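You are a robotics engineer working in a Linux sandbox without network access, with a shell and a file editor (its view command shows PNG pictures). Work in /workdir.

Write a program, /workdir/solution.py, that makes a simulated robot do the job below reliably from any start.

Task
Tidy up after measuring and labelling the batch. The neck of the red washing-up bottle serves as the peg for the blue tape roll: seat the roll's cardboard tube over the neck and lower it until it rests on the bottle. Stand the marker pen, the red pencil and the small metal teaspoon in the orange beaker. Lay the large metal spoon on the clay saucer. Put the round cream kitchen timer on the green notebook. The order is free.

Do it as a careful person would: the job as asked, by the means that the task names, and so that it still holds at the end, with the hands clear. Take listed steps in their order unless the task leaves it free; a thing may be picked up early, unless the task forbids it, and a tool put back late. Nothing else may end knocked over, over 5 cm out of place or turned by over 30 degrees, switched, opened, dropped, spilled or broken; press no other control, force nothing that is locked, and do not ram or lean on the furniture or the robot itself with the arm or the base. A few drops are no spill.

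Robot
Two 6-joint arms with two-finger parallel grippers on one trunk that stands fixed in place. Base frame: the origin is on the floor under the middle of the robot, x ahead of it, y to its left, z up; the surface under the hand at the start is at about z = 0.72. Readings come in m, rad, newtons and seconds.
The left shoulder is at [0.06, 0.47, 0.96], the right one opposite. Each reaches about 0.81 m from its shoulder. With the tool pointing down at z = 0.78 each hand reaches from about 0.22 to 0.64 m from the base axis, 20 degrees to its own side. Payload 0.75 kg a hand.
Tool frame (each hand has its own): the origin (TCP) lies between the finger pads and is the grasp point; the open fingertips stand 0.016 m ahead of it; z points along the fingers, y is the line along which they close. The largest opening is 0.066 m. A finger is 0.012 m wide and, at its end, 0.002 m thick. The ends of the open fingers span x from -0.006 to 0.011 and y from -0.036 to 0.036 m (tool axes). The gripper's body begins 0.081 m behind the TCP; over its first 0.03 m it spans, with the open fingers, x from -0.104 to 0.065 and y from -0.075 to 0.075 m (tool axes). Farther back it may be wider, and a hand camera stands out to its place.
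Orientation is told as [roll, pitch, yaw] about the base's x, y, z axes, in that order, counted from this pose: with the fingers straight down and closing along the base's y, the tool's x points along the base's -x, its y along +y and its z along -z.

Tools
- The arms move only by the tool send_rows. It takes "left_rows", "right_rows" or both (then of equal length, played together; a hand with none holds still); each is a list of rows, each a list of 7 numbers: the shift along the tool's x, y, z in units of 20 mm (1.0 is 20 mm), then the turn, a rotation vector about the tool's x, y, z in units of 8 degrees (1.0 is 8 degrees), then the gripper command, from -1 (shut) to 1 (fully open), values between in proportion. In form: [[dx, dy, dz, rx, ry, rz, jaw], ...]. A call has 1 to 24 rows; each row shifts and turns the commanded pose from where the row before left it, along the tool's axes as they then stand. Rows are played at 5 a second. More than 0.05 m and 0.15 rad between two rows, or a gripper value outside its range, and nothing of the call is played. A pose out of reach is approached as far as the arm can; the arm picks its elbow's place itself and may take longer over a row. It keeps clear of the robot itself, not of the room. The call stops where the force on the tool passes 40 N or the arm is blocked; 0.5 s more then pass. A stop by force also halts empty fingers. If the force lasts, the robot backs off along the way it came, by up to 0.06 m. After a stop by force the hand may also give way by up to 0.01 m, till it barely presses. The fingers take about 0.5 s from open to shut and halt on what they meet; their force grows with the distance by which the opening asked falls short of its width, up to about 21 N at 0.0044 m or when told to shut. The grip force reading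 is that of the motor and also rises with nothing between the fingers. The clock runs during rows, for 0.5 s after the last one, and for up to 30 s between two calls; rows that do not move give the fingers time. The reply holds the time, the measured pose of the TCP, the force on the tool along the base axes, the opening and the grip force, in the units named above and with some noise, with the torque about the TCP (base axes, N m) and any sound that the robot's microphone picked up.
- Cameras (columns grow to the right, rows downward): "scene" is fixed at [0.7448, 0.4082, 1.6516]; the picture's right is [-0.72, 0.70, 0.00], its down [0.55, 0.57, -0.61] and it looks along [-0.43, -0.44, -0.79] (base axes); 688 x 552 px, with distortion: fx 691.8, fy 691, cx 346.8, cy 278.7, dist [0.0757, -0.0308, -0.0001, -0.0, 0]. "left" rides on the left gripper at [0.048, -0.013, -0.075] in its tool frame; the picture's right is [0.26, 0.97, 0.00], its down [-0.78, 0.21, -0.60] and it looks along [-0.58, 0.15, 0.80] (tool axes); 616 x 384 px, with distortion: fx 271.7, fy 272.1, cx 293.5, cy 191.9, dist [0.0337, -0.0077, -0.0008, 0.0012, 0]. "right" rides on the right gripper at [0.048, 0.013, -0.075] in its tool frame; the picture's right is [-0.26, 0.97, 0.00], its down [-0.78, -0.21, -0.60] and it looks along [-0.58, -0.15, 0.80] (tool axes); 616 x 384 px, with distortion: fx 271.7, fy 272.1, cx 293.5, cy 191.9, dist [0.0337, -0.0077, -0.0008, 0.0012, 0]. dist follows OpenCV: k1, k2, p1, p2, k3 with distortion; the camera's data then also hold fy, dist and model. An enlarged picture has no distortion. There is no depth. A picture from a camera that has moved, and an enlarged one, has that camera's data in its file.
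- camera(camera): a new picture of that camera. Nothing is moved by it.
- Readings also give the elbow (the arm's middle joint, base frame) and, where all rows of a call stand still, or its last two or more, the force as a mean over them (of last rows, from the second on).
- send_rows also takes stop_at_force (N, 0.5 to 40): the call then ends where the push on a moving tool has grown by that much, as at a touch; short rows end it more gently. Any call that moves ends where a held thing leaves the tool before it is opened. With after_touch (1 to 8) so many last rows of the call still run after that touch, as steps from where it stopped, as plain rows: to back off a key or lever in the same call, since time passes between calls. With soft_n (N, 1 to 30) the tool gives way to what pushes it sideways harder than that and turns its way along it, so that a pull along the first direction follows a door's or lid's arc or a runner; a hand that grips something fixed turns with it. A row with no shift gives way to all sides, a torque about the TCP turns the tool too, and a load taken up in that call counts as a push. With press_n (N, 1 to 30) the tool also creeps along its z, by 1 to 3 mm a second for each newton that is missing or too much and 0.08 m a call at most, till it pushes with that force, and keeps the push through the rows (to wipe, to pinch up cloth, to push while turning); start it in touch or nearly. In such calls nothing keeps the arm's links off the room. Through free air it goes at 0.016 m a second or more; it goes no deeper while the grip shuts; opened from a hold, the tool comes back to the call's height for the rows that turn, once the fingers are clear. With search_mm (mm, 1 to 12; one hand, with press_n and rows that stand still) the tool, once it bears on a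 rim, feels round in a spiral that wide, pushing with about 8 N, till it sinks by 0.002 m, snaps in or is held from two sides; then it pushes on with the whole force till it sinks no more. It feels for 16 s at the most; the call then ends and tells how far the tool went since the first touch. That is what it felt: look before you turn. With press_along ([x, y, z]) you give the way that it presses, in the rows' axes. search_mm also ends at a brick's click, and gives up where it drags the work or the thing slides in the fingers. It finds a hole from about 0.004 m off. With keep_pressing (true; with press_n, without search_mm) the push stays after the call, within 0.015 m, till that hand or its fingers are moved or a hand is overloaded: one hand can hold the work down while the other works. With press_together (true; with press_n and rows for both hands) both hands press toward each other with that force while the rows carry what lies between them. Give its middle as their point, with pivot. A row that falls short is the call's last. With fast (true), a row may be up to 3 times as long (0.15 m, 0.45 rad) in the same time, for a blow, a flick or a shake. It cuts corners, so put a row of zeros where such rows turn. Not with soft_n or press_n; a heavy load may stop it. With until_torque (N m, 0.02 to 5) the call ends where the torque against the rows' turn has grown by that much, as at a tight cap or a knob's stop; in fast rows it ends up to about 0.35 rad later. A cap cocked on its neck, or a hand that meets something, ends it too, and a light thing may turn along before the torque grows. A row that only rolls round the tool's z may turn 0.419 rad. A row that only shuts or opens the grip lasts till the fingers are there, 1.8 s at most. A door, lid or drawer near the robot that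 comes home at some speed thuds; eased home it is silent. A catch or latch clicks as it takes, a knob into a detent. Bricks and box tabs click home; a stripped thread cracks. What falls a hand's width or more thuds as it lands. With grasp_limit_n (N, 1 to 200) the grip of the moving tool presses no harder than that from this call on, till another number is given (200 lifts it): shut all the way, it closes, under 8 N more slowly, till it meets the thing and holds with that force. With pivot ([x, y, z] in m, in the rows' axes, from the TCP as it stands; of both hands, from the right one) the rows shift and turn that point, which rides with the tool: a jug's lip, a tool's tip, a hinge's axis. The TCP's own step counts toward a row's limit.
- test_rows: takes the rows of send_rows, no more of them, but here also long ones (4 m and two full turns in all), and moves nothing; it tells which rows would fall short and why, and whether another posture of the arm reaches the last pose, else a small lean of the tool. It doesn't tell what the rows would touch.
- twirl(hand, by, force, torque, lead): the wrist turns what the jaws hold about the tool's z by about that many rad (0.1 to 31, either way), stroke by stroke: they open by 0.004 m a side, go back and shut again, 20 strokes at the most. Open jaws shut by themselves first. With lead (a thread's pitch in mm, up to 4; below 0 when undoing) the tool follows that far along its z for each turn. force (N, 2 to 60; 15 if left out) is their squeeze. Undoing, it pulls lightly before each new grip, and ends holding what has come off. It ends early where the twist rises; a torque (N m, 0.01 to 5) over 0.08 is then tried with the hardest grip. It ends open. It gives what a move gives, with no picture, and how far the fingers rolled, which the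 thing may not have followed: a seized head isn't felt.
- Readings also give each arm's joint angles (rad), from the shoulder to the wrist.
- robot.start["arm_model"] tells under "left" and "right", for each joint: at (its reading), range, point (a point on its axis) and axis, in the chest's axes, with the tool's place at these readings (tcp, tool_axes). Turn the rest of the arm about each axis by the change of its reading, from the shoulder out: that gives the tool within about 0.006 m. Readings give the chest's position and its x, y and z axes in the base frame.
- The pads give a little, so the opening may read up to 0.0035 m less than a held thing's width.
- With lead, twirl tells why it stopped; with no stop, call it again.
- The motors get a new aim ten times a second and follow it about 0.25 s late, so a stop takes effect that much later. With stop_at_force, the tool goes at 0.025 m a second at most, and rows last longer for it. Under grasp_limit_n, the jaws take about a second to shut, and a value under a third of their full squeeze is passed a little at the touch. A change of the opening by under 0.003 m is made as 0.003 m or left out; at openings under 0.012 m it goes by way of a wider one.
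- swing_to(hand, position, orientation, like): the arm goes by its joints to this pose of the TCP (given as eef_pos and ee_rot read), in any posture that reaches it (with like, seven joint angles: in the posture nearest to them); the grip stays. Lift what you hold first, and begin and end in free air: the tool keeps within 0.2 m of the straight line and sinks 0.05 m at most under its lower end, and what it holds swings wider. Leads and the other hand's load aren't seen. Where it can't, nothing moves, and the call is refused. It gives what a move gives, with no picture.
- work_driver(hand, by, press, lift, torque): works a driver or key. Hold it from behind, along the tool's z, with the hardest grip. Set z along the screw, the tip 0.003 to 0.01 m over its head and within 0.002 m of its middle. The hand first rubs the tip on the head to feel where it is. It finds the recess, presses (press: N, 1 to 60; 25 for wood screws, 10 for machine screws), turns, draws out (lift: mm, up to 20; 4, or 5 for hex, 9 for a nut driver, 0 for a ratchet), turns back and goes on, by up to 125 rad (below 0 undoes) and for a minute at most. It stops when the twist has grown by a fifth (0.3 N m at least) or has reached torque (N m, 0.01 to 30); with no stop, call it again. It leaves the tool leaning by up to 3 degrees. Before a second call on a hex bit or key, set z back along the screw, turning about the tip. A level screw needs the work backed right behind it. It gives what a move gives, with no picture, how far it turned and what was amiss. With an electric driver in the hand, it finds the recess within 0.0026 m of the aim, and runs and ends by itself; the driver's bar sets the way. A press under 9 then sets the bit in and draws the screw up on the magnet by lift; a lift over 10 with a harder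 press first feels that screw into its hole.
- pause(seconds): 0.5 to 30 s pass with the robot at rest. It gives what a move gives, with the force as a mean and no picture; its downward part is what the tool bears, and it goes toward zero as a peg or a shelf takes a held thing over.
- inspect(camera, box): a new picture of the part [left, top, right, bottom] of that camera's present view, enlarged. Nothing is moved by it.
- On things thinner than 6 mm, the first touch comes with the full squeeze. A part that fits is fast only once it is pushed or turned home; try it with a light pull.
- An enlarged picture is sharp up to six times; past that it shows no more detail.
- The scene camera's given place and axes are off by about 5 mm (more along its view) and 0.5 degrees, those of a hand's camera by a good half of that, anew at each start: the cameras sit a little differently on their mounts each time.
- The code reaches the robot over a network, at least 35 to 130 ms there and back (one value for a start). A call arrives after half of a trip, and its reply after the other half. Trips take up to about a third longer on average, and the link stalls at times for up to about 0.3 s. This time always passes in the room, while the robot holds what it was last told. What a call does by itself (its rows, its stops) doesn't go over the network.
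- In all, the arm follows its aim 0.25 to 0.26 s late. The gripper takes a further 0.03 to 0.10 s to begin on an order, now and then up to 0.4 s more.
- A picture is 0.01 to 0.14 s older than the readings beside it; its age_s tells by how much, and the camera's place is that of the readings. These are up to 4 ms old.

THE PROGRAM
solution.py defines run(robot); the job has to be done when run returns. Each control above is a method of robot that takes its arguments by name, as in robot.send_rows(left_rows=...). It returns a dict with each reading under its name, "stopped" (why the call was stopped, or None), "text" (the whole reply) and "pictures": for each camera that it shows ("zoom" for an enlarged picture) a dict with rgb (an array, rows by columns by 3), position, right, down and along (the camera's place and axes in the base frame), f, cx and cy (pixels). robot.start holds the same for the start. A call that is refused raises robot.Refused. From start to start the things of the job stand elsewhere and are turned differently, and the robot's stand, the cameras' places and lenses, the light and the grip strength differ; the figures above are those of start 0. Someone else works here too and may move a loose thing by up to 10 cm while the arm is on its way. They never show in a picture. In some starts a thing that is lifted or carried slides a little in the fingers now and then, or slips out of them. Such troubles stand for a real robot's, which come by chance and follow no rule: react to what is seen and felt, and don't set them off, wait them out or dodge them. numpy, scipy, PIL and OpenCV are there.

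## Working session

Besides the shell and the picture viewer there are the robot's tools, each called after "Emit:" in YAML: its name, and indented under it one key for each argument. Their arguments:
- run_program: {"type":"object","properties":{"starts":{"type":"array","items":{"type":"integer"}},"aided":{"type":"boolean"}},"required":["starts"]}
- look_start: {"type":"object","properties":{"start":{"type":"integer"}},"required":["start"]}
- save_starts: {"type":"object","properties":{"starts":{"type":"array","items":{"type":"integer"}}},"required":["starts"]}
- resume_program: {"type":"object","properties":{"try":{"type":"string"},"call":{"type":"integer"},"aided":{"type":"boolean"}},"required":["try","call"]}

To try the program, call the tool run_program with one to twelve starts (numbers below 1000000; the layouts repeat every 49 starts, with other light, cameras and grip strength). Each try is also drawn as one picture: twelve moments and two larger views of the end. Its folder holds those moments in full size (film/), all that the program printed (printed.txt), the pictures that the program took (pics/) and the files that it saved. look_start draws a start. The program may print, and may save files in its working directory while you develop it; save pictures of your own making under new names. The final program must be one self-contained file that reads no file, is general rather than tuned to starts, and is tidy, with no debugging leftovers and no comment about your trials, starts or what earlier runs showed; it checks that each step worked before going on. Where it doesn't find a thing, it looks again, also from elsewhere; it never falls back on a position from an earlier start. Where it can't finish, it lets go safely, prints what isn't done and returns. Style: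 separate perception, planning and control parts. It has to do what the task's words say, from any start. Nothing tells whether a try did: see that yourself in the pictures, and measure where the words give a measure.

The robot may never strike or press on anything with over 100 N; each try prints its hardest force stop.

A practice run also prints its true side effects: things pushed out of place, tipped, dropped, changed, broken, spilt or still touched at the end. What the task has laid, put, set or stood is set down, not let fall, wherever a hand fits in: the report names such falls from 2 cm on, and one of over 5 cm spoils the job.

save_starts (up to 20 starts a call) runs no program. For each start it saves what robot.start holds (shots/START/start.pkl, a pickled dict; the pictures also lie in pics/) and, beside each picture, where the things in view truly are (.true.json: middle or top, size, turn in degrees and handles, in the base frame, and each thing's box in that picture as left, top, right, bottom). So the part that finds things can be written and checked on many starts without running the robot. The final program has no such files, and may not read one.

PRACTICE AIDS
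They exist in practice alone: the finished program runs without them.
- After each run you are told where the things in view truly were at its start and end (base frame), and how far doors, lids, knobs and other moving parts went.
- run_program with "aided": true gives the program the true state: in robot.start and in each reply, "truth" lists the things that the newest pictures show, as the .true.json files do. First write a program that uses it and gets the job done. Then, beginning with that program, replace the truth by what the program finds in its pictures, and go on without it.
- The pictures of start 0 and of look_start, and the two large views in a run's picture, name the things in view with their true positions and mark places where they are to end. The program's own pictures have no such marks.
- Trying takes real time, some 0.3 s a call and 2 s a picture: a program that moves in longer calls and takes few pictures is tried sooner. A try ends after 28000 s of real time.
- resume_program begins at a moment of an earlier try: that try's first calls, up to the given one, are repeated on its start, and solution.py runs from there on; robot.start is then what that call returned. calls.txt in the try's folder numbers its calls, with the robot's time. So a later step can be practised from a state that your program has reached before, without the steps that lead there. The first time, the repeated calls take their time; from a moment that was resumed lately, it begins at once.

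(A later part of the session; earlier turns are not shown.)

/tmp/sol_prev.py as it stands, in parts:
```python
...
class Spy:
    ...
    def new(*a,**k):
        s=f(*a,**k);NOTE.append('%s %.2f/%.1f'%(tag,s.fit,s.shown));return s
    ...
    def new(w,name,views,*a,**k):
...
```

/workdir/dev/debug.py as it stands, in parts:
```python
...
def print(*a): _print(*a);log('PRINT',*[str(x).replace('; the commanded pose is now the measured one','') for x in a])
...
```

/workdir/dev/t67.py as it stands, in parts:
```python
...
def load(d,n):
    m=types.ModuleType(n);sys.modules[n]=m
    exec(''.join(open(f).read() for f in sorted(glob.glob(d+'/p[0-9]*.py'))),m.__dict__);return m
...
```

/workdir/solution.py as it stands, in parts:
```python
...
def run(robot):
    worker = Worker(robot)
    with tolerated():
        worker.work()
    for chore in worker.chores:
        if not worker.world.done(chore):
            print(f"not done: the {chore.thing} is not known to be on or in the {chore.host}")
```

Emit:
run_program:
  starts: [339,340,341,342,343,344]

```text
start 339: the program ran to its end; ended at 685 s after 490 calls; force stops 0; side effects: none; picture: runs/065_start339/film.png
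truly, at the start (base frame, m): kitchen timer middle [0.525, -0.461, 0.737], turned -173.0 degrees; notebook middle [0.345, -0.496, 0.726], turned 161.0 degrees; spoon middle [0.245, -0.034, 0.729], turned 107.0 degrees; plant saucer middle [0.42, 0.14, 0.734], turned -90.0 degrees; marker pen middle [0.4, -0.169, 0.729], turned -165.0 degrees; orange beaker middle [0.679, -0.17, 0.778], turned -178.0 degrees; pencil middle [0.355, -0.222, 0.724], turned 4.0 degrees; teaspoon middle [0.318, -0.304, 0.727], turned 175.0 degrees; masking tape middle [0.39, -0.036, 0.732], turned 41.0 degrees; washing-up liquid middle [0.543, -0.066, 0.832], turned -4.0 degrees; dial middle [0.525, -0.461, 0.768], turned to 0.0 degrees (shut 0.0, open 355.0); big vinegar bottle middle [0.731, -0.407, 0.913], turned -46.0 degrees
truly, at the end (base frame, m): kitchen timer middle [0.342, -0.496, 0.75], turned 78.0 degrees; notebook middle [0.345, -0.496, 0.726], turned 161.0 degrees; spoon middle [0.398, 0.105, 0.746], turned 58.0 degrees; plant saucer middle [0.42, 0.14, 0.734], turned -90.0 degrees; marker pen middle [0.673, -0.159, 0.787], turned -116.0 degrees; orange beaker middle [0.68, -0.169, 0.778], turned -178.0 degrees; pencil middle [0.668, -0.187, 0.8], turned 8.0 degrees; teaspoon middle [0.694, -0.162, 0.789], turned -140.0 degrees; masking tape middle [0.542, -0.068, 0.86], turned 17.0 degrees; washing-up liquid middle [0.543, -0.066, 0.833], turned -4.0 degrees; dial middle [0.342, -0.496, 0.781], turned to 0.0 degrees (shut 0.0, open 355.0)
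truly, parts that move: dial turns from 0 (shut) to 355 (open) degrees: 0 at the start, 0 to 0 on the way, 0 at the end
the timer is not where it was
the right arm was stopped: stopped in row 8 (right hand): the held thing left the tool; the commanded pose is now the measured one

start 340: the program ran to its end; ended at 520 s after 359 calls; force stops 0; side effects: none; picture: runs/065_start340/film.png
truly, at the start (base frame, m): kitchen timer middle [0.486, -0.32, 0.737], turned 92.0 degrees; notebook middle [0.279, -0.436, 0.726], turned -86.0 degrees; spoon middle [0.223, 0.034, 0.729], turned -88.0 degrees; plant saucer middle [0.399, 0.254, 0.734], turned 176.0 degrees; marker pen middle [0.41, -0.041, 0.729], turned -27.0 degrees; orange beaker middle [0.641, -0.065, 0.778], turned -82.0 degrees; pencil middle [0.372, -0.119, 0.724], turned 174.0 degrees; teaspoon middle [0.348, -0.181, 0.727], turned -7.0 degrees; masking tape middle [0.352, 0.072, 0.732], turned -2.0 degrees; washing-up liquid middle [0.591, 0.098, 0.832], turned -59.0 degrees; dial middle [0.486, -0.32, 0.768], turned to 0.0 degrees (shut 0.0, open 355.0); white bottle cap middle [0.731, -0.307, 1.099], turned -46.0 degrees
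truly, at the end (base frame, m): kitchen timer middle [0.284, -0.436, 0.75], turned 172.0 degrees; notebook middle [0.279, -0.436, 0.726], turned -86.0 degrees; spoon middle [0.366, 0.281, 0.746], turned -39.0 degrees; plant saucer middle [0.399, 0.254, 0.734], turned 176.0 degrees; marker pen middle [0.651, -0.081, 0.79], turned 56.0 degrees; orange beaker middle [0.642, -0.063, 0.778], turned -81.0 degrees; pencil middle [0.619, -0.077, 0.804], turned 76.0 degrees; teaspoon middle [0.649, -0.054, 0.787], turned -122.0 degrees; masking tape middle [0.591, 0.098, 0.862], turned 65.0 degrees; washing-up liquid middle [0.591, 0.098, 0.833], turned -59.0 degrees; dial middle [0.284, -0.436, 0.781], turned to 0.0 degrees (shut 0.0, open 355.0)
truly, parts that move: dial turns from 0 (shut) to 355 (open) degrees: 0 at the start, 0 to 0 on the way, 0 at the end

start 341: the program ran to its end; ended at 652 s after 447 calls; force stops 0; side effects: none; picture: runs/065_start341/film.png
truly, at the start (base frame, m): kitchen timer middle [0.568, -0.211, 0.737], turned 94.0 degrees; notebook middle [0.362, -0.291, 0.726], turned -171.0 degrees; spoon middle [0.276, 0.235, 0.729], turned 100.0 degrees; plant saucer middle [0.47, 0.39, 0.734], turned -90.0 degrees; marker pen middle [0.445, 0.165, 0.729], turned 179.0 degrees; orange beaker middle [0.693, 0.111, 0.778], turned 125.0 degrees; pencil middle [0.556, -0.022, 0.724], turned -54.0 degrees; teaspoon middle [0.327, -0.083, 0.727], turned 159.0 degrees; masking tape middle [0.42, 0.25, 0.732], turned -90.0 degrees; washing-up liquid middle [0.569, 0.242, 0.832], turned -26.0 degrees; dial middle [0.568, -0.211, 0.768], turned to 0.0 degrees (shut 0.0, open 355.0)
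truly, at the end (base frame, m): kitchen timer middle [0.362, -0.286, 0.75], turned 20.0 degrees; notebook middle [0.362, -0.291, 0.726], turned -171.0 degrees; spoon middle [0.452, 0.356, 0.746], turned 64.0 degrees; plant saucer middle [0.47, 0.39, 0.734], turned -90.0 degrees; marker pen middle [0.691, 0.098, 0.789], turned -104.0 degrees; orange beaker middle [0.693, 0.111, 0.778], turned 125.0 degrees; pencil middle [0.678, 0.118, 0.798], turned 7.0 degrees; teaspoon middle [0.676, 0.083, 0.792], turned 63.0 degrees; masking tape middle [0.57, 0.243, 0.861], turned -37.0 degrees; washing-up liquid middle [0.569, 0.242, 0.832], turned -26.0 degrees; dial middle [0.362, -0.286, 0.781], turned to 0.0 degrees (shut 0.0, open 355.0)
truly, parts that move: dial turns from 0 (shut) to 355 (open) degrees: 0 at the start, 0 to 0 on the way, 0 at the end

start 342: the program ran to its end; ended at 527 s after 363 calls; force stops 0; side effects: none; picture: runs/065_start342/film.png
truly, at the start (base frame, m): kitchen timer middle [0.506, -0.238, 0.737], turned -22.0 degrees; notebook middle [0.276, -0.333, 0.726], turned 162.0 degrees; spoon middle [0.228, 0.154, 0.729], turned -92.0 degrees; plant saucer middle [0.55, 0.336, 0.734], turned -10.0 degrees; marker pen middle [0.419, 0.054, 0.729], turned 151.0 degrees; orange beaker middle [0.552, 0.055, 0.778], turned 1.0 degrees; pencil middle [0.38, -0.02, 0.724], turned 0.0 degrees; teaspoon middle [0.361, -0.1, 0.727], turned -136.0 degrees; masking tape middle [0.335, 0.32, 0.732], turned 110.0 degrees; washing-up liquid middle [0.672, 0.188, 0.832], turned 45.0 degrees; dial middle [0.506, -0.238, 0.768], turned to 0.0 degrees (shut 0.0, open 355.0)
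truly, at the end (base frame, m): kitchen timer middle [0.276, -0.328, 0.75], turned -103.0 degrees; notebook middle [0.276, -0.333, 0.726], turned 162.0 degrees; spoon middle [0.549, 0.295, 0.746], turned 84.0 degrees; plant saucer middle [0.55, 0.336, 0.734], turned -10.0 degrees; marker pen middle [0.563, 0.036, 0.79], turned -110.0 degrees; orange beaker middle [0.553, 0.055, 0.778], turned 1.0 degrees; pencil middle [0.555, 0.05, 0.801], turned 127.0 degrees; teaspoon middle [0.561, 0.066, 0.788], turned -133.0 degrees; masking tape middle [0.671, 0.187, 0.858], turned -65.0 degrees; washing-up liquid middle [0.673, 0.188, 0.832], turned 46.0 degrees; dial middle [0.276, -0.328, 0.781], turned to 0.0 degrees (shut 0.0, open 355.0)
truly, parts that move: dial turns from 0 (shut) to 355 (open) degrees: 0 at the start, 0 to 0 on the way, 0 at the end

start 343: the program ran to its end; ended at 486 s after 349 calls; force stops 0; side effects: none; picture: runs/065_start343/film.png
truly, at the start (base frame, m): kitchen timer middle [0.396, -0.296, 0.737], turned 14.0 degrees; notebook middle [0.363, -0.448, 0.726], turned -98.0 degrees; spoon middle [0.273, 0.081, 0.729], turned 95.0 degrees; plant saucer middle [0.42, 0.24, 0.734], turned -90.0 degrees; marker pen middle [0.369, -0.088, 0.729], turned -144.0 degrees; orange beaker middle [0.55, -0.12, 0.778], turned -90.0 degrees; pencil middle [0.479, -0.114, 0.724], turned -87.0 degrees; teaspoon middle [0.379, -0.212, 0.727], turned 165.0 degrees; masking tape middle [0.393, 0.06, 0.732], turned -103.0 degrees; washing-up liquid middle [0.597, -0.007, 0.832], turned -125.0 degrees; dial middle [0.396, -0.296, 0.768], turned to 0.0 degrees (shut 0.0, open 355.0)
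truly, at the end (base frame, m): kitchen timer middle [0.363, -0.449, 0.75], turned 12.0 degrees; notebook middle [0.363, -0.448, 0.726], turned -98.0 degrees; spoon middle [0.426, 0.2, 0.746], turned 99.0 degrees; plant saucer middle [0.42, 0.24, 0.734], turned -90.0 degrees; marker pen middle [0.569, -0.111, 0.791], turned 19.0 degrees; orange beaker middle [0.55, -0.119, 0.778], turned -90.0 degrees; pencil middle [0.536, -0.124, 0.799], turned 176.0 degrees; teaspoon middle [0.548, -0.107, 0.787], turned -99.0 degrees; masking tape middle [0.593, -0.01, 0.859], turned -144.0 degrees; washing-up liquid middle [0.595, -0.008, 0.832], turned -129.0 degrees; dial middle [0.363, -0.449, 0.781], turned to 0.0 degrees (shut 0.0, open 355.0)
truly, parts that move: dial turns from 0 (shut) to 355 (open) degrees: 0 at the start, 0 to 0 on the way, 0 at the end

start 344: the program ran to its end; ended at 598 s after 424 calls; force stops 0; side effects: none; picture: runs/065_start344/film.png
truly, at the start (base frame, m): kitchen timer middle [0.533, -0.183, 0.737], turned 143.0 degrees; notebook middle [0.307, -0.311, 0.726], turned -62.0 degrees; spoon middle [0.237, 0.1, 0.729], turned -78.0 degrees; plant saucer middle [0.42, 0.34, 0.734], turned -90.0 degrees; marker pen middle [0.418, 0.051, 0.729], turned 10.0 degrees; orange beaker middle [0.579, 0.025, 0.778], turned 36.0 degrees; pencil middle [0.366, -0.04, 0.724], turned 7.0 degrees; teaspoon middle [0.322, -0.116, 0.727], turned 15.0 degrees; masking tape middle [0.383, 0.179, 0.732], turned -11.0 degrees; washing-up liquid middle [0.591, 0.235, 0.832], turned -136.0 degrees; dial middle [0.533, -0.183, 0.768], turned to 0.0 degrees (shut 0.0, open 355.0)
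truly, at the end (base frame, m): kitchen timer middle [0.311, -0.311, 0.75], turned -154.0 degrees; notebook middle [0.307, -0.311, 0.726], turned -62.0 degrees; spoon middle [0.377, 0.343, 0.747], turned 0.0 degrees; plant saucer middle [0.42, 0.34, 0.734], turned -90.0 degrees; marker pen middle [0.558, 0.039, 0.792], turned 20.0 degrees; orange beaker middle [0.58, 0.025, 0.778], turned 36.0 degrees; pencil middle [0.566, 0.013, 0.799], turned 2.0 degrees; teaspoon middle [0.59, 0.033, 0.787], turned -140.0 degrees; masking tape middle [0.591, 0.234, 0.861], turned -45.0 degrees; washing-up liquid middle [0.591, 0.235, 0.832], turned -136.0 degrees; dial middle [0.311, -0.311, 0.781], turned to 0.0 degrees (shut 0.0, open 355.0)
truly, parts that move: dial turns from 0 (shut) to 355 (open) degrees: 0 at the start, 0 to 0 on the way, 0 at the end
the spoon is not where it was
the left arm was stopped: stopped in row 1 (left hand): the held thing left the tool; the commanded pose is now the measured one
```

View /workdir/runs/065_start341/film.png

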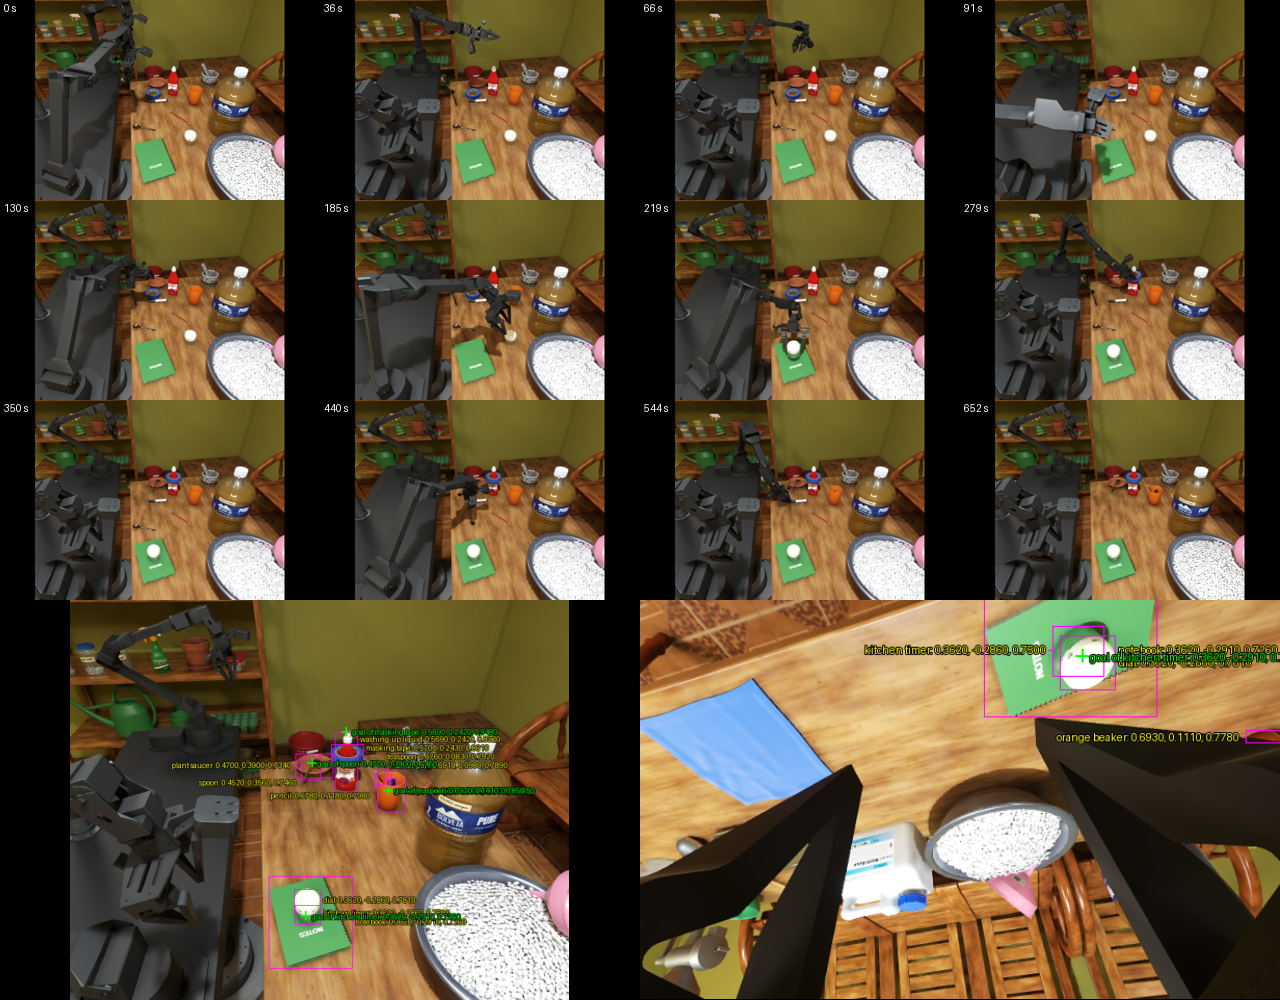

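```bash
cd /workdir && ls runs/065_start341 runs/065_start341/film; cat runs/065_start341/printed.txt
```

```text
runs/065_start341:
calls.txt
film
film.png
pics
printed.txt
solution.py

runs/065_start341/film:
00_0s.png
01_36s.png
02_66s.png
03_91s.png
04_130s.png
05_185s.png
06_219s.png
07_279s.png
08_350s.png
09_440s.png
10_544s.png
11_652s.png
```

```bash
cd /workdir && ls runs/065_start341/pics | tail -8; python - <<'E'
import glob
from PIL import Image
fs=sorted(glob.glob('runs/065_start341/pics/*zoom*.png'))[-6:]
print(fs)
ims=[Image.open(f).convert('RGB') for f in fs]
print([i.size for i in ims])
W=Image.new('RGB',(1500,800))
for k,i in enumerate(ims): W.paste(i.resize((500,400)),(500*(k%3),400*(k//3)))
W.save('dev/m.png')
E
```

```text
486_zoom.json
486_zoom.png
487_zoom.json
487_zoom.png
488_zoom.json
488_zoom.png
489_zoom.json
489_zoom.png
['runs/065_start341/pics/484_zoom.png', 'runs/065_start341/pics/485_zoom.png', 'runs/065_start341/pics/486_zoom.png', 'runs/065_start341/pics/487_zoom.png', 'runs/065_start341/pics/488_zoom.png', 'runs/065_start341/pics/489_zoom.png']
[(688, 548), (688, 548), (688, 548), (688, 548), (688, 548), (688, 548)]
```

View /workdir/dev/m.png

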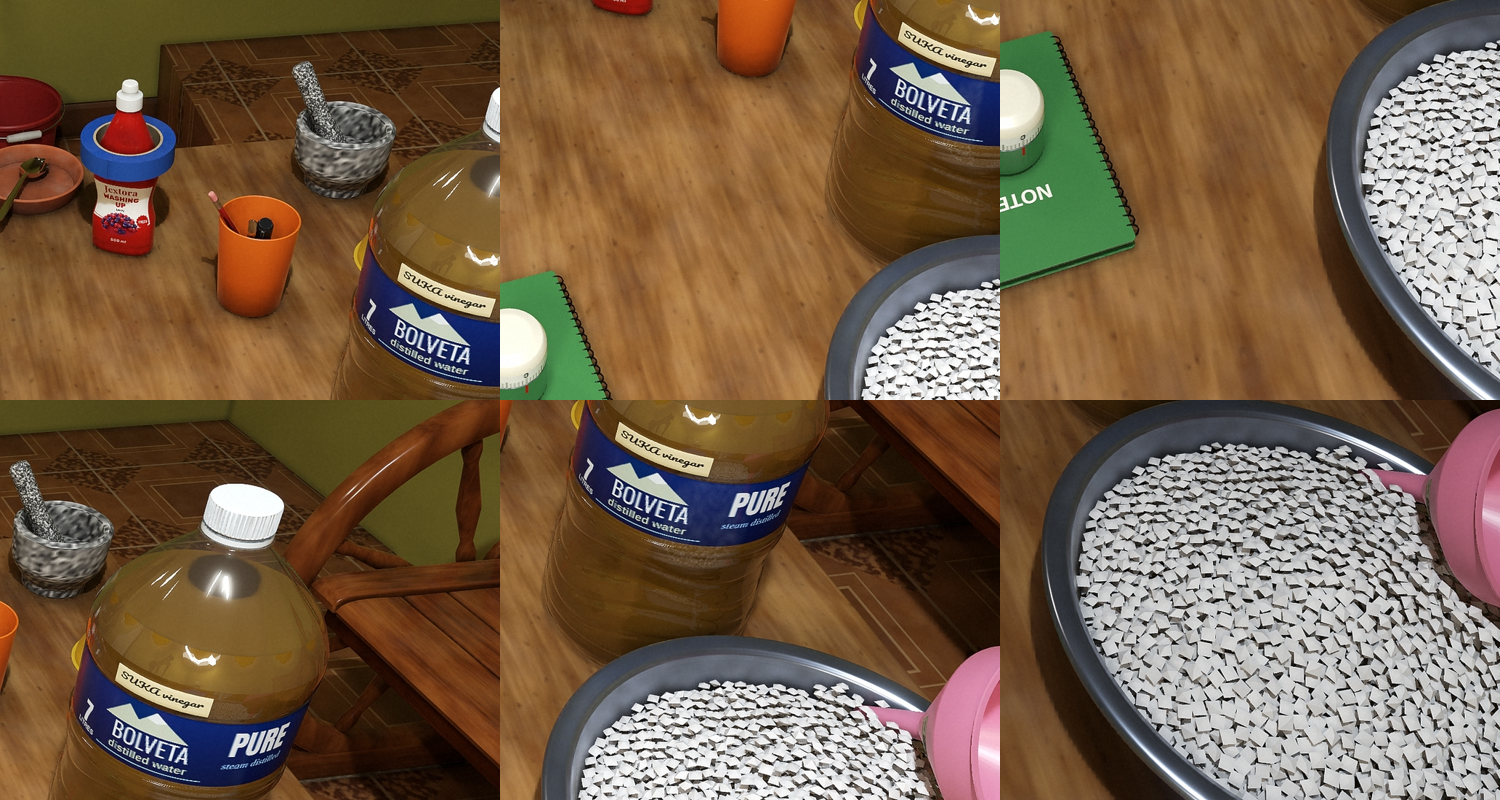

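Emit:
run_program:
  starts: [345,346,347,348,349,350,351]

```text
start 345: the program ran to its end; ended at 608 s after 399 calls; force stops 0; side effects: none; picture: runs/066_start345/film.png
truly, at the start (base frame, m): kitchen timer middle [0.453, -0.201, 0.737], turned -83.0 degrees; notebook middle [0.283, -0.271, 0.726], turned -84.0 degrees; spoon middle [0.212, 0.207, 0.729], turned 71.0 degrees; plant saucer middle [0.423, 0.303, 0.734], turned -5.0 degrees; marker pen middle [0.33, 0.01, 0.729], turned 0.0 degrees; orange beaker middle [0.5, -0.07, 0.778], turned -90.0 degrees; pencil middle [0.318, -0.03, 0.724], turned -178.0 degrees; teaspoon middle [0.358, -0.097, 0.727], turned -154.0 degrees; masking tape middle [0.358, 0.12, 0.732], turned -116.0 degrees; washing-up liquid middle [0.573, 0.044, 0.832], turned 133.0 degrees; dial middle [0.453, -0.201, 0.768], turned to 0.0 degrees (shut 0.0, open 355.0); white bottle cap middle [0.681, -0.257, 1.099], turned -46.0 degrees
truly, at the end (base frame, m): kitchen timer middle [0.287, -0.27, 0.75], turned -25.0 degrees; notebook middle [0.283, -0.271, 0.726], turned -84.0 degrees; spoon middle [0.465, 0.298, 0.746], turned 174.0 degrees; plant saucer middle [0.423, 0.303, 0.734], turned -5.0 degrees; marker pen middle [0.507, -0.069, 0.791], turned 125.0 degrees; orange beaker middle [0.506, -0.068, 0.778], turned -92.0 degrees; pencil middle [0.511, -0.061, 0.809], turned -95.0 degrees; teaspoon middle [0.519, -0.07, 0.787], turned -149.0 degrees; masking tape middle [0.575, 0.043, 0.859], turned -153.0 degrees; washing-up liquid middle [0.573, 0.044, 0.832], turned 133.0 degrees; dial middle [0.287, -0.27, 0.781], turned to 0.0 degrees (shut 0.0, open 355.0)
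truly, parts that move: dial turns from 0 (shut) to 355 (open) degrees: 0 at the start, 0 to 0 on the way, 0 at the end

start 346: the program ran to its end; ended at 521 s after 369 calls; force stops 0; side effects: none; picture: runs/066_start346/film.png
truly, at the start (base frame, m): kitchen timer middle [0.512, -0.241, 0.737], turned -168.0 degrees; notebook middle [0.342, -0.315, 0.726], turned 95.0 degrees; spoon middle [0.248, 0.056, 0.729], turned 88.0 degrees; plant saucer middle [0.42, 0.24, 0.734], turned -90.0 degrees; marker pen middle [0.357, 0.002, 0.729], turned 6.0 degrees; orange beaker middle [0.618, -0.088, 0.778], turned 99.0 degrees; pencil middle [0.34, -0.092, 0.724], turned -15.0 degrees; teaspoon middle [0.38, -0.2, 0.727], turned 0.0 degrees; masking tape middle [0.37, 0.1, 0.732], turned -90.0 degrees; washing-up liquid middle [0.566, 0.087, 0.832], turned -141.0 degrees; dial middle [0.512, -0.241, 0.768], turned to 0.0 degrees (shut 0.0, open 355.0)
truly, at the end (base frame, m): kitchen timer middle [0.344, -0.311, 0.75], turned -101.0 degrees; notebook middle [0.342, -0.315, 0.726], turned 95.0 degrees; spoon middle [0.411, 0.201, 0.746], turned 78.0 degrees; plant saucer middle [0.42, 0.24, 0.734], turned -90.0 degrees; marker pen middle [0.624, -0.09, 0.787], turned -159.0 degrees; orange beaker middle [0.619, -0.087, 0.778], turned 99.0 degrees; pencil middle [0.629, -0.07, 0.803], turned 5.0 degrees; teaspoon middle [0.636, -0.079, 0.79], turned -145.0 degrees; masking tape middle [0.565, 0.086, 0.86], turned -127.0 degrees; washing-up liquid middle [0.566, 0.087, 0.832], turned -141.0 degrees; dial middle [0.344, -0.311, 0.781], turned to 0.0 degrees (shut 0.0, open 355.0)
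truly, parts that move: dial turns from 0 (shut) to 355 (open) degrees: 0 at the start, 0 to 0 on the way, 0 at the end

start 347: the program ran to its end; ended at 561 s after 413 calls; force stops 0; side effects: none; picture: runs/066_start347/film.png
truly, at the start (base frame, m): kitchen timer middle [0.545, -0.234, 0.737], turned 29.0 degrees; notebook middle [0.363, -0.487, 0.726], turned -143.0 degrees; spoon middle [0.238, 0.041, 0.729], turned -68.0 degrees; plant saucer middle [0.428, 0.263, 0.734], turned 177.0 degrees; marker pen middle [0.446, -0.051, 0.729], turned -112.0 degrees; orange beaker middle [0.574, -0.027, 0.778], turned 64.0 degrees; pencil middle [0.309, -0.183, 0.724], turned 170.0 degrees; teaspoon middle [0.298, -0.262, 0.727], turned -18.0 degrees; masking tape middle [0.41, 0.115, 0.732], turned 0.0 degrees; washing-up liquid middle [0.632, 0.099, 0.832], turned -28.0 degrees; dial middle [0.545, -0.234, 0.768], turned to 0.0 degrees (shut 0.0, open 355.0); white bottle cap middle [0.731, -0.307, 1.099], turned -46.0 degrees; big vinegar bottle middle [0.731, -0.307, 0.913], turned -46.0 degrees
truly, at the end (base frame, m): kitchen timer middle [0.36, -0.485, 0.75], turned -101.0 degrees; notebook middle [0.363, -0.487, 0.726], turned -143.0 degrees; spoon middle [0.426, 0.301, 0.746], turned -84.0 degrees; plant saucer middle [0.428, 0.263, 0.734], turned 177.0 degrees; marker pen middle [0.573, -0.038, 0.787], turned -163.0 degrees; orange beaker middle [0.575, -0.027, 0.778], turned 64.0 degrees; pencil middle [0.558, -0.025, 0.798], turned 29.0 degrees; teaspoon middle [0.582, -0.019, 0.787], turned -149.0 degrees; masking tape middle [0.632, 0.1, 0.861], turned -88.0 degrees; washing-up liquid middle [0.632, 0.099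, 0.832], turned -27.0 degrees; dial middle [0.36, -0.485, 0.781], turned to 0.0 degrees (shut 0.0, open 355.0)
truly, parts that move: dial turns from 0 (shut) to 355 (open) degrees: 0 at the start, 0 to 0 on the way, 0 at the end
the right arm was stopped: stopped in row 1 (right hand): the held thing left the tool; the commanded pose is now the measured one

start 348: the program ran to its end; ended at 522 s after 362 calls; force stops 0; side effects: none; picture: runs/066_start348/film.png
truly, at the start (base frame, m): kitchen timer middle [0.511, -0.165, 0.737], turned 36.0 degrees; notebook middle [0.358, -0.365, 0.726], turned -13.0 degrees; spoon middle [0.256, 0.264, 0.729], turned 101.0 degrees; plant saucer middle [0.401, 0.363, 0.734], turned 95.0 degrees; marker pen middle [0.426, 0.024, 0.729], turned -179.0 degrees; orange beaker middle [0.578, -0.016, 0.778], turned -177.0 degrees; pencil middle [0.261, -0.035, 0.724], turned -98.0 degrees; teaspoon middle [0.339, -0.096, 0.727], turned -94.0 degrees; masking tape middle [0.389, 0.153, 0.732], turned -159.0 degrees; washing-up liquid middle [0.666, 0.095, 0.832], turned -50.0 degrees; dial middle [0.511, -0.165, 0.768], turned to 0.0 degrees (shut 0.0, open 355.0); white bottle cap middle [0.731, -0.207, 1.099], turned -46.0 degrees
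truly, at the end (base frame, m): kitchen timer middle [0.36, -0.365, 0.75], turned -41.0 degrees; notebook middle [0.358, -0.365, 0.726], turned -13.0 degrees; spoon middle [0.392, 0.323, 0.746], turned 77.0 degrees; plant saucer middle [0.401, 0.363, 0.734], turned 95.0 degrees; marker pen middle [0.576, -0.023, 0.787], turned -62.0 degrees; orange beaker middle [0.578, -0.016, 0.778], turned -177.0 degrees; pencil middle [0.567, 0.004, 0.801], turned -116.0 degrees; teaspoon middle [0.591, -0.031, 0.79], turned 132.0 degrees; masking tape middle [0.666, 0.094, 0.861], turned 149.0 degrees; washing-up liquid middle [0.666, 0.095, 0.832], turned -51.0 degrees; dial middle [0.36, -0.365, 0.781], turned to 0.0 degrees (shut 0.0, open 355.0)
truly, parts that move: dial turns from 0 (shut) to 355 (open) degrees: 0 at the start, 0 to 0 on the way, 0 at the end

start 349: the program ran to its end; ended at 542 s after 369 calls; force stops 0; side effects: none; picture: runs/066_start349/film.png
truly, at the start (base frame, m): kitchen timer middle [0.488, -0.305, 0.737], turned -160.0 degrees; notebook middle [0.33, -0.403, 0.726], turned 169.0 degrees; spoon middle [0.236, 0.116, 0.729], turned 87.0 degrees; plant saucer middle [0.374, 0.26, 0.734], turned -174.0 degrees; marker pen middle [0.382, -0.076, 0.729], turned -179.0 degrees; orange beaker middle [0.558, -0.001, 0.778], turned 21.0 degrees; pencil middle [0.315, -0.026, 0.724], turned 180.0 degrees; teaspoon middle [0.316, -0.221, 0.727], turned 171.0 degrees; masking tape middle [0.355, 0.074, 0.732], turned 145.0 degrees; washing-up liquid middle [0.595, 0.147, 0.832], turned -101.0 degrees; dial middle [0.488, -0.305, 0.768], turned to 0.0 degrees (shut 0.0, open 355.0)
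truly, at the end (base frame, m): kitchen timer middle [0.325, -0.404, 0.75], turned 148.0 degrees; notebook middle [0.33, -0.403, 0.726], turned 169.0 degrees; spoon middle [0.334, 0.271, 0.746], turned -14.0 degrees; plant saucer middle [0.374, 0.26, 0.734], turned -174.0 degrees; marker pen middle [0.579, -0.008, 0.791], turned 57.0 degrees; orange beaker middle [0.559, -0.001, 0.778], turned 21.0 degrees; pencil middle [0.553, -0.015, 0.799], turned -91.0 degrees; teaspoon middle [0.568, 0.006, 0.787], turned -144.0 degrees; masking tape middle [0.596, 0.147, 0.861], turned -136.0 degrees; washing-up liquid middle [0.595, 0.147, 0.832], turned -101.0 degrees; dial middle [0.325, -0.404, 0.781], turned to 0.0 degrees (shut 0.0, open 355.0); mortar middle [0.839, 0.189, 0.765], turned -70.0 degrees; wide funnel middle [0.86, 0.0, 0.788], turned -90.0 degrees
truly, parts that move: dial turns from 0 (shut) to 355 (open) degrees: 0 at the start, 0 to 0 on the way, 0 at the end

start 350: the program ran to its end; ended at 498 s after 329 calls; force stops 0; side effects: none; picture: runs/066_start350/film.png
truly, at the start (base frame, m): kitchen timer middle [0.536, -0.259, 0.737], turned -126.0 degrees; notebook middle [0.306, -0.359, 0.726], turned 88.0 degrees; spoon middle [0.241, 0.138, 0.729], turned -68.0 degrees; plant saucer middle [0.396, 0.258, 0.734], turned -88.0 degrees; marker pen middle [0.267, -0.052, 0.729], turned -145.0 degrees; orange beaker middle [0.491, -0.099, 0.778], turned 66.0 degrees; pencil middle [0.309, -0.158, 0.724], turned -2.0 degrees; teaspoon middle [0.388, -0.205, 0.727], turned 170.0 degrees; masking tape middle [0.389, 0.08, 0.732], turned -18.0 degrees; washing-up liquid middle [0.634, 0.097, 0.832], turned -15.0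 degrees; dial middle [0.536, -0.259, 0.768], turned to 0.0 degrees (shut 0.0, open 355.0)
truly, at the end (base frame, m): kitchen timer middle [0.307, -0.353, 0.75], turned -39.0 degrees; notebook middle [0.306, -0.359, 0.726], turned 88.0 degrees; spoon middle [0.392, 0.297, 0.746], turned -81.0 degrees; plant saucer middle [0.396, 0.258, 0.734], turned -88.0 degrees; marker pen middle [0.481, -0.11, 0.788], turned 117.0 degrees; orange beaker middle [0.491, -0.099, 0.778], turned 66.0 degrees; pencil middle [0.486, -0.088, 0.8], turned 103.0 degrees; teaspoon middle [0.489, -0.086, 0.787], turned -67.0 degrees; masking tape middle [0.632, 0.099, 0.859], turned -55.0 degrees; washing-up liquid middle [0.634, 0.097, 0.832], turned -15.0 degrees; dial middle [0.307, -0.353, 0.781], turned to 0.0 degrees (shut 0.0, open 355.0)
truly, parts that move: dial turns from 0 (shut) to 355 (open) degrees: 0 at the start, 0 to 0 on the way, 0 at the end

start 351: the program ran to its end; ended at 656 s after 468 calls; force stops 0; side effects: none; picture: runs/066_start351/film.png
truly, at the start (base frame, m): kitchen timer middle [0.472, -0.186, 0.737], turned -175.0 degrees; notebook middle [0.345, -0.325, 0.726], turned -88.0 degrees; spoon middle [0.26, 0.18, 0.729], turned -90.0 degrees; plant saucer middle [0.376, 0.35, 0.734], turned 89.0 degrees; marker pen middle [0.367, 0.074, 0.729], turned -10.0 degrees; orange beaker middle [0.552, 0.028, 0.778], turned -1.0 degrees; pencil middle [0.372, -0.073, 0.724], turned 93.0 degrees; teaspoon middle [0.474, -0.092, 0.727], turned 155.0 degrees; masking tape middle [0.4, 0.173, 0.732], turned -180.0 degrees; washing-up liquid middle [0.5, 0.183, 0.832], turned 90.0 degrees; dial middle [0.472, -0.186, 0.768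], turned to 0.0 degrees (shut 0.0, open 355.0)
truly, at the end (base frame, m): kitchen timer middle [0.344, -0.325, 0.75], turned 127.0 degrees; notebook middle [0.345, -0.325, 0.726], turned -88.0 degrees; spoon middle [0.346, 0.323, 0.746], turned 43.0 degrees; plant saucer middle [0.376, 0.35, 0.734], turned 89.0 degrees; marker pen middle [0.532, 0.041, 0.79], turned 31.0 degrees; orange beaker middle [0.552, 0.028, 0.778], turned -1.0 degrees; pencil middle [0.543, 0.015, 0.798], turned 18.0 degrees; teaspoon middle [0.563, 0.038, 0.788], turned -131.0 degrees; masking tape middle [0.498, 0.183, 0.861], turned -166.0 degrees; washing-up liquid middle [0.5, 0.183, 0.832], turned 90.0 degrees; dial middle [0.344, -0.325, 0.781], turned to 0.0 degrees (shut 0.0, open 355.0)
truly, parts that move: dial turns from 0 (shut) to 355 (open) degrees: 0 at the start, 0 to 0 on the way, 0 at the end
the right arm was stopped: stopped in row 1 (right hand): the held thing left the tool; the commanded pose is now the measured one
the right arm was stopped: stopped in row 2 (right hand): the held thing left the tool; the commanded pose is now the measured one
```

```bash
cd /workdir && md5sum solution.py dev/solution_v14.py runs/06[56]_start*/solution.py | awk '{print $1}' | sort | uniq -c; ls -d runs/06[5-9]*; for d in runs/06[56]_start*; do echo "$d: $(cat $d/printed.txt | cut -c1-110 | tr '\n' '|')"; done
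cat > dev/endviews.py <<'E'
"""Crops of the last enlarged pictures of tries round given points: endviews.py out.png run:x,y,z:x,y,z ..."""
import sys,glob,json
import numpy as np
from PIL import Image,ImageDraw
def crop(run,p,half):
    best=None
    for f in sorted(glob.glob(f'runs/{run}/pics/*_zoom.json'),key=lambda f:int(f.split('/')[-1].split('_')[0]))[-9:]:
        c=json.load(open(f));d=np.array(p)-c['position'];z=d@c['along']
        u,v=c['f']*(d@c['right'])/z+c['cx'],c['f']*(d@c['down'])/z+c['cy']
        im=Image.open(f[:-5]+'.png').convert('RGB');m=min(u,v,im.size[0]-u,im.size[1]-v)
        if best is None or m>best[0]: best=(m,im,u,v,c['f']*half/z)
    m,im,u,v,r=best
    return im.crop((int(u-r),int(v-r),int(u+r),int(v+r))).resize((190,190),Image.LANCZOS)
rows=sys.argv[2:];n=(len(rows)+1)//2
W=Image.new('RGB',(1530,190*n));D=ImageDraw.Draw(W)
for k,row in enumerate(rows):
    run,*pts=row.split(':');x0,y0=770*(k//n),190*(k%n)
    for j,p in enumerate(pts): W.paste(crop(run,[float(x) for x in p.split(',')],0.11),(x0+190*j,y0))
    D.text((x0+3,y0+3),run[-3:],fill='yellow')
W.save(sys.argv[1])
E
python dev/endviews.py dev/m.png \
065_start339:.543,-.066,.86:.68,-.169,.8:.42,.14,.74:.345,-.496,.75 \
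065_start340:.591,.098,.86:.642,-.063,.8:.399,.254,.74:.279,-.436,.75 \
065_start341:.569,.242,.86:.693,.111,.8:.47,.39,.74:.362,-.291,.75 \
065_start342:.673,.188,.86:.553,.055,.8:.55,.336,.74:.276,-.333,.75 \
065_start343:.595,-.008,.86:.55,-.119,.8:.42,.24,.74:.363,-.448,.75 \
065_start344:.591,.235,.86:.58,.025,.8:.42,.34,.74:.307,-.311,.75 \
066_start345:.573,.044,.86:.506,-.068,.8:.423,.303,.74:.283,-.271,.75 \
066_start346:.566,.087,.86:.619,-.087,.8:.42,.24,.74:.342,-.315,.75 \
066_start347:.632,.099,.86:.575,-.027,.8:.428,.263,.74:.363,-.487,.75 \
066_start348:.666,.095,.86:.578,-.016,.8:.401,.363,.74:.358,-.365,.75 \
066_start349:.595,.147,.86:.559,-.001,.8:.374,.26,.74:.33,-.403,.75 \
066_start350:.634,.097,.86:.491,-.099,.8:.396,.258,.74:.306,-.359,.75 \
066_start351:.5,.183,.86:.552,.028,.8:.376,.35,.74:.345,-.325,.75
```

```text
     15 647f7d0c835fa1779ca7f6d1fb24c840
runs/065_start339
runs/065_start340
runs/065_start341
runs/065_start342
runs/065_start343
runs/065_start344
runs/066_start345
runs/066_start346
runs/066_start347
runs/066_start348
runs/066_start349
runs/066_start350
runs/066_start351
runs/065_start339: the timer is not where it was|the right arm was stopped: stopped in row 8 (right hand): the held thing left the tool; the commanded pose is |
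runs/065_start340: 
runs/065_start341: 
runs/065_start342: 
runs/065_start343: 
runs/065_start344: the spoon is not where it was|the left arm was stopped: stopped in row 1 (left hand): the held thing left the tool; the commanded pose is no|
runs/066_start345: 
runs/066_start346: 
runs/066_start347: the right arm was stopped: stopped in row 1 (right hand): the held thing left the tool; the commanded pose is |
runs/066_start348: 
runs/066_start349: 
runs/066_start350: 
runs/066_start351: the right arm was stopped: stopped in row 1 (right hand): the held thing left the tool; the commanded pose is |the right arm was stopped: stopped in row 2 (right hand): the held thing left the tool; the commanded pose is |
```

View /workdir/dev/m.png

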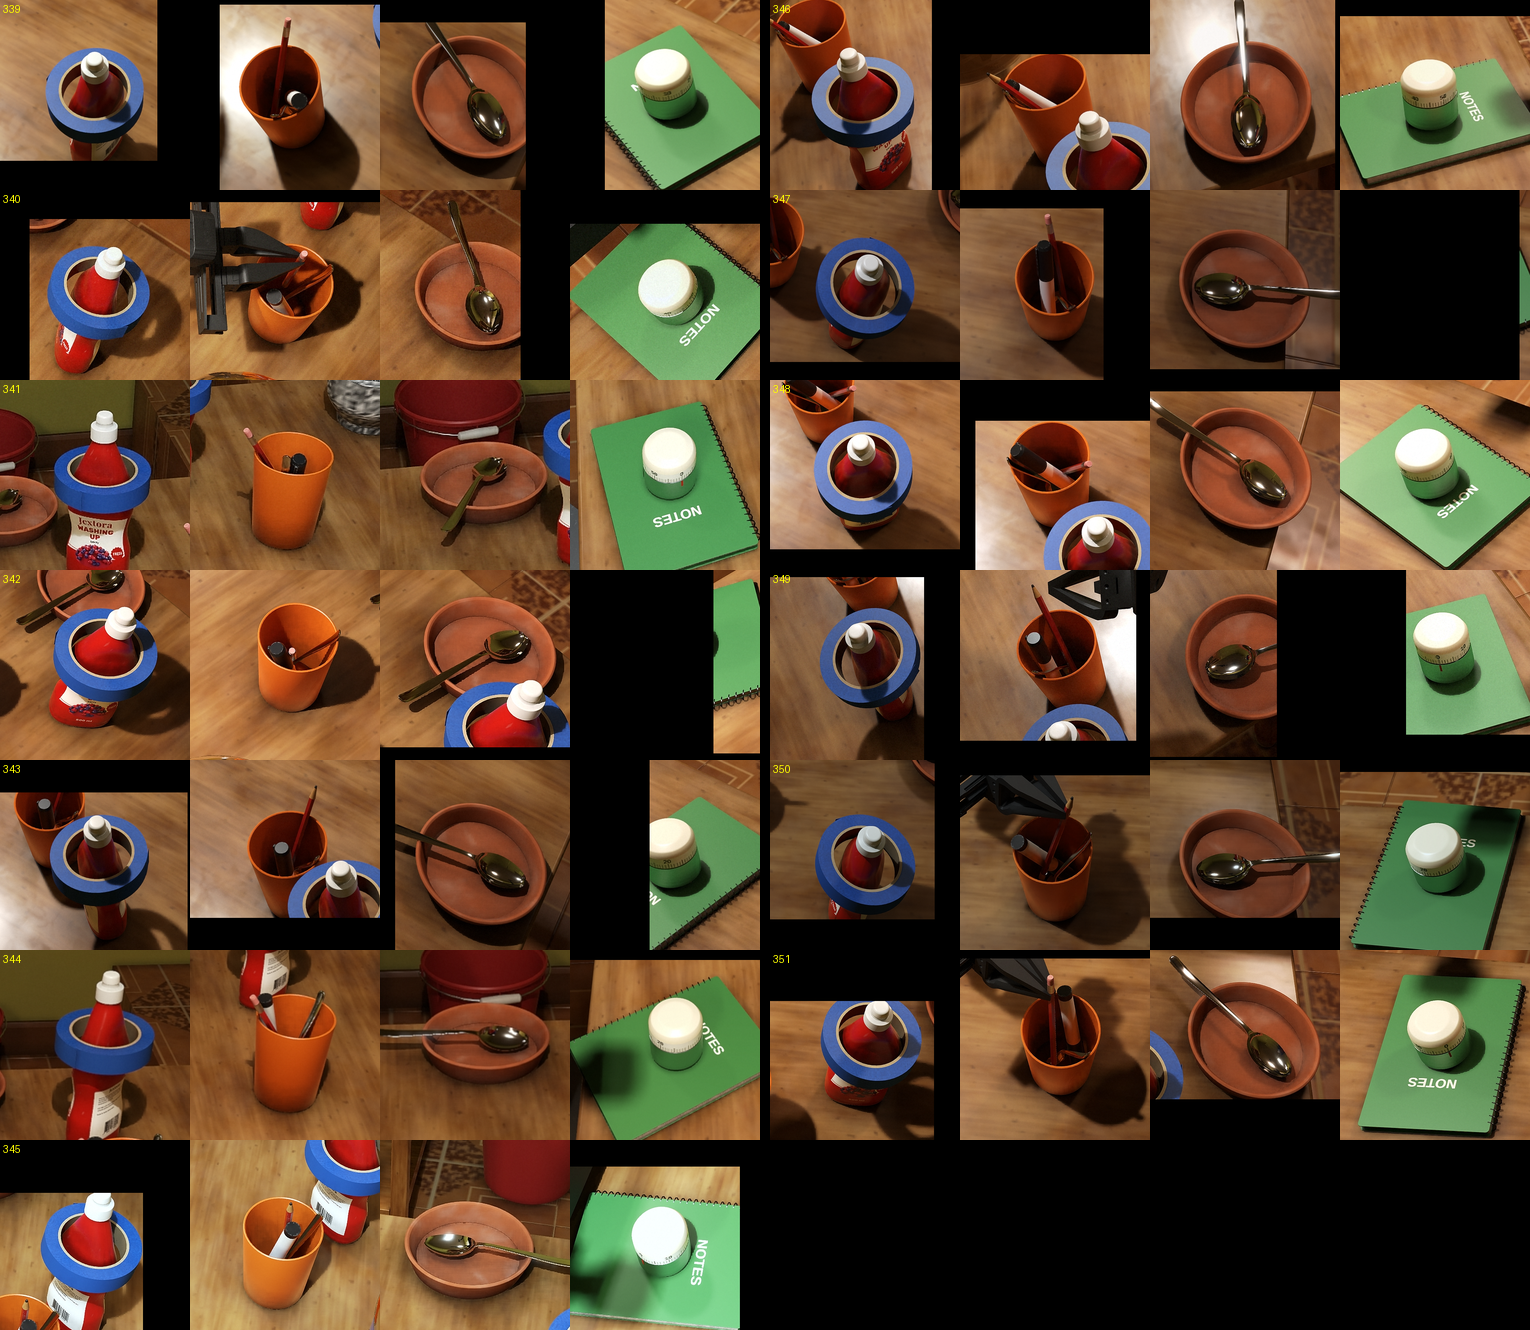

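```bash
cd /workdir && python - <<'E'
import glob
from PIL import Image,ImageDraw
runs=['065_start340','065_start342','066_start347','066_start349','066_start350','066_start351']
W=Image.new('RGB',(1560,836));D=ImageDraw.Draw(W)
for k,r in enumerate(runs):
    f=sorted(glob.glob(f'runs/{r}/film/*.png'))[-1]
    W.paste(Image.open(f).convert('RGB').resize((520,418),Image.LANCZOS),(520*(k%3),418*(k//3)));D.text((520*(k%3)+3,418*(k//3)+3),r[-3:],fill='yellow')
W.save('dev/m.png')
E
```

```text
(no output)
```

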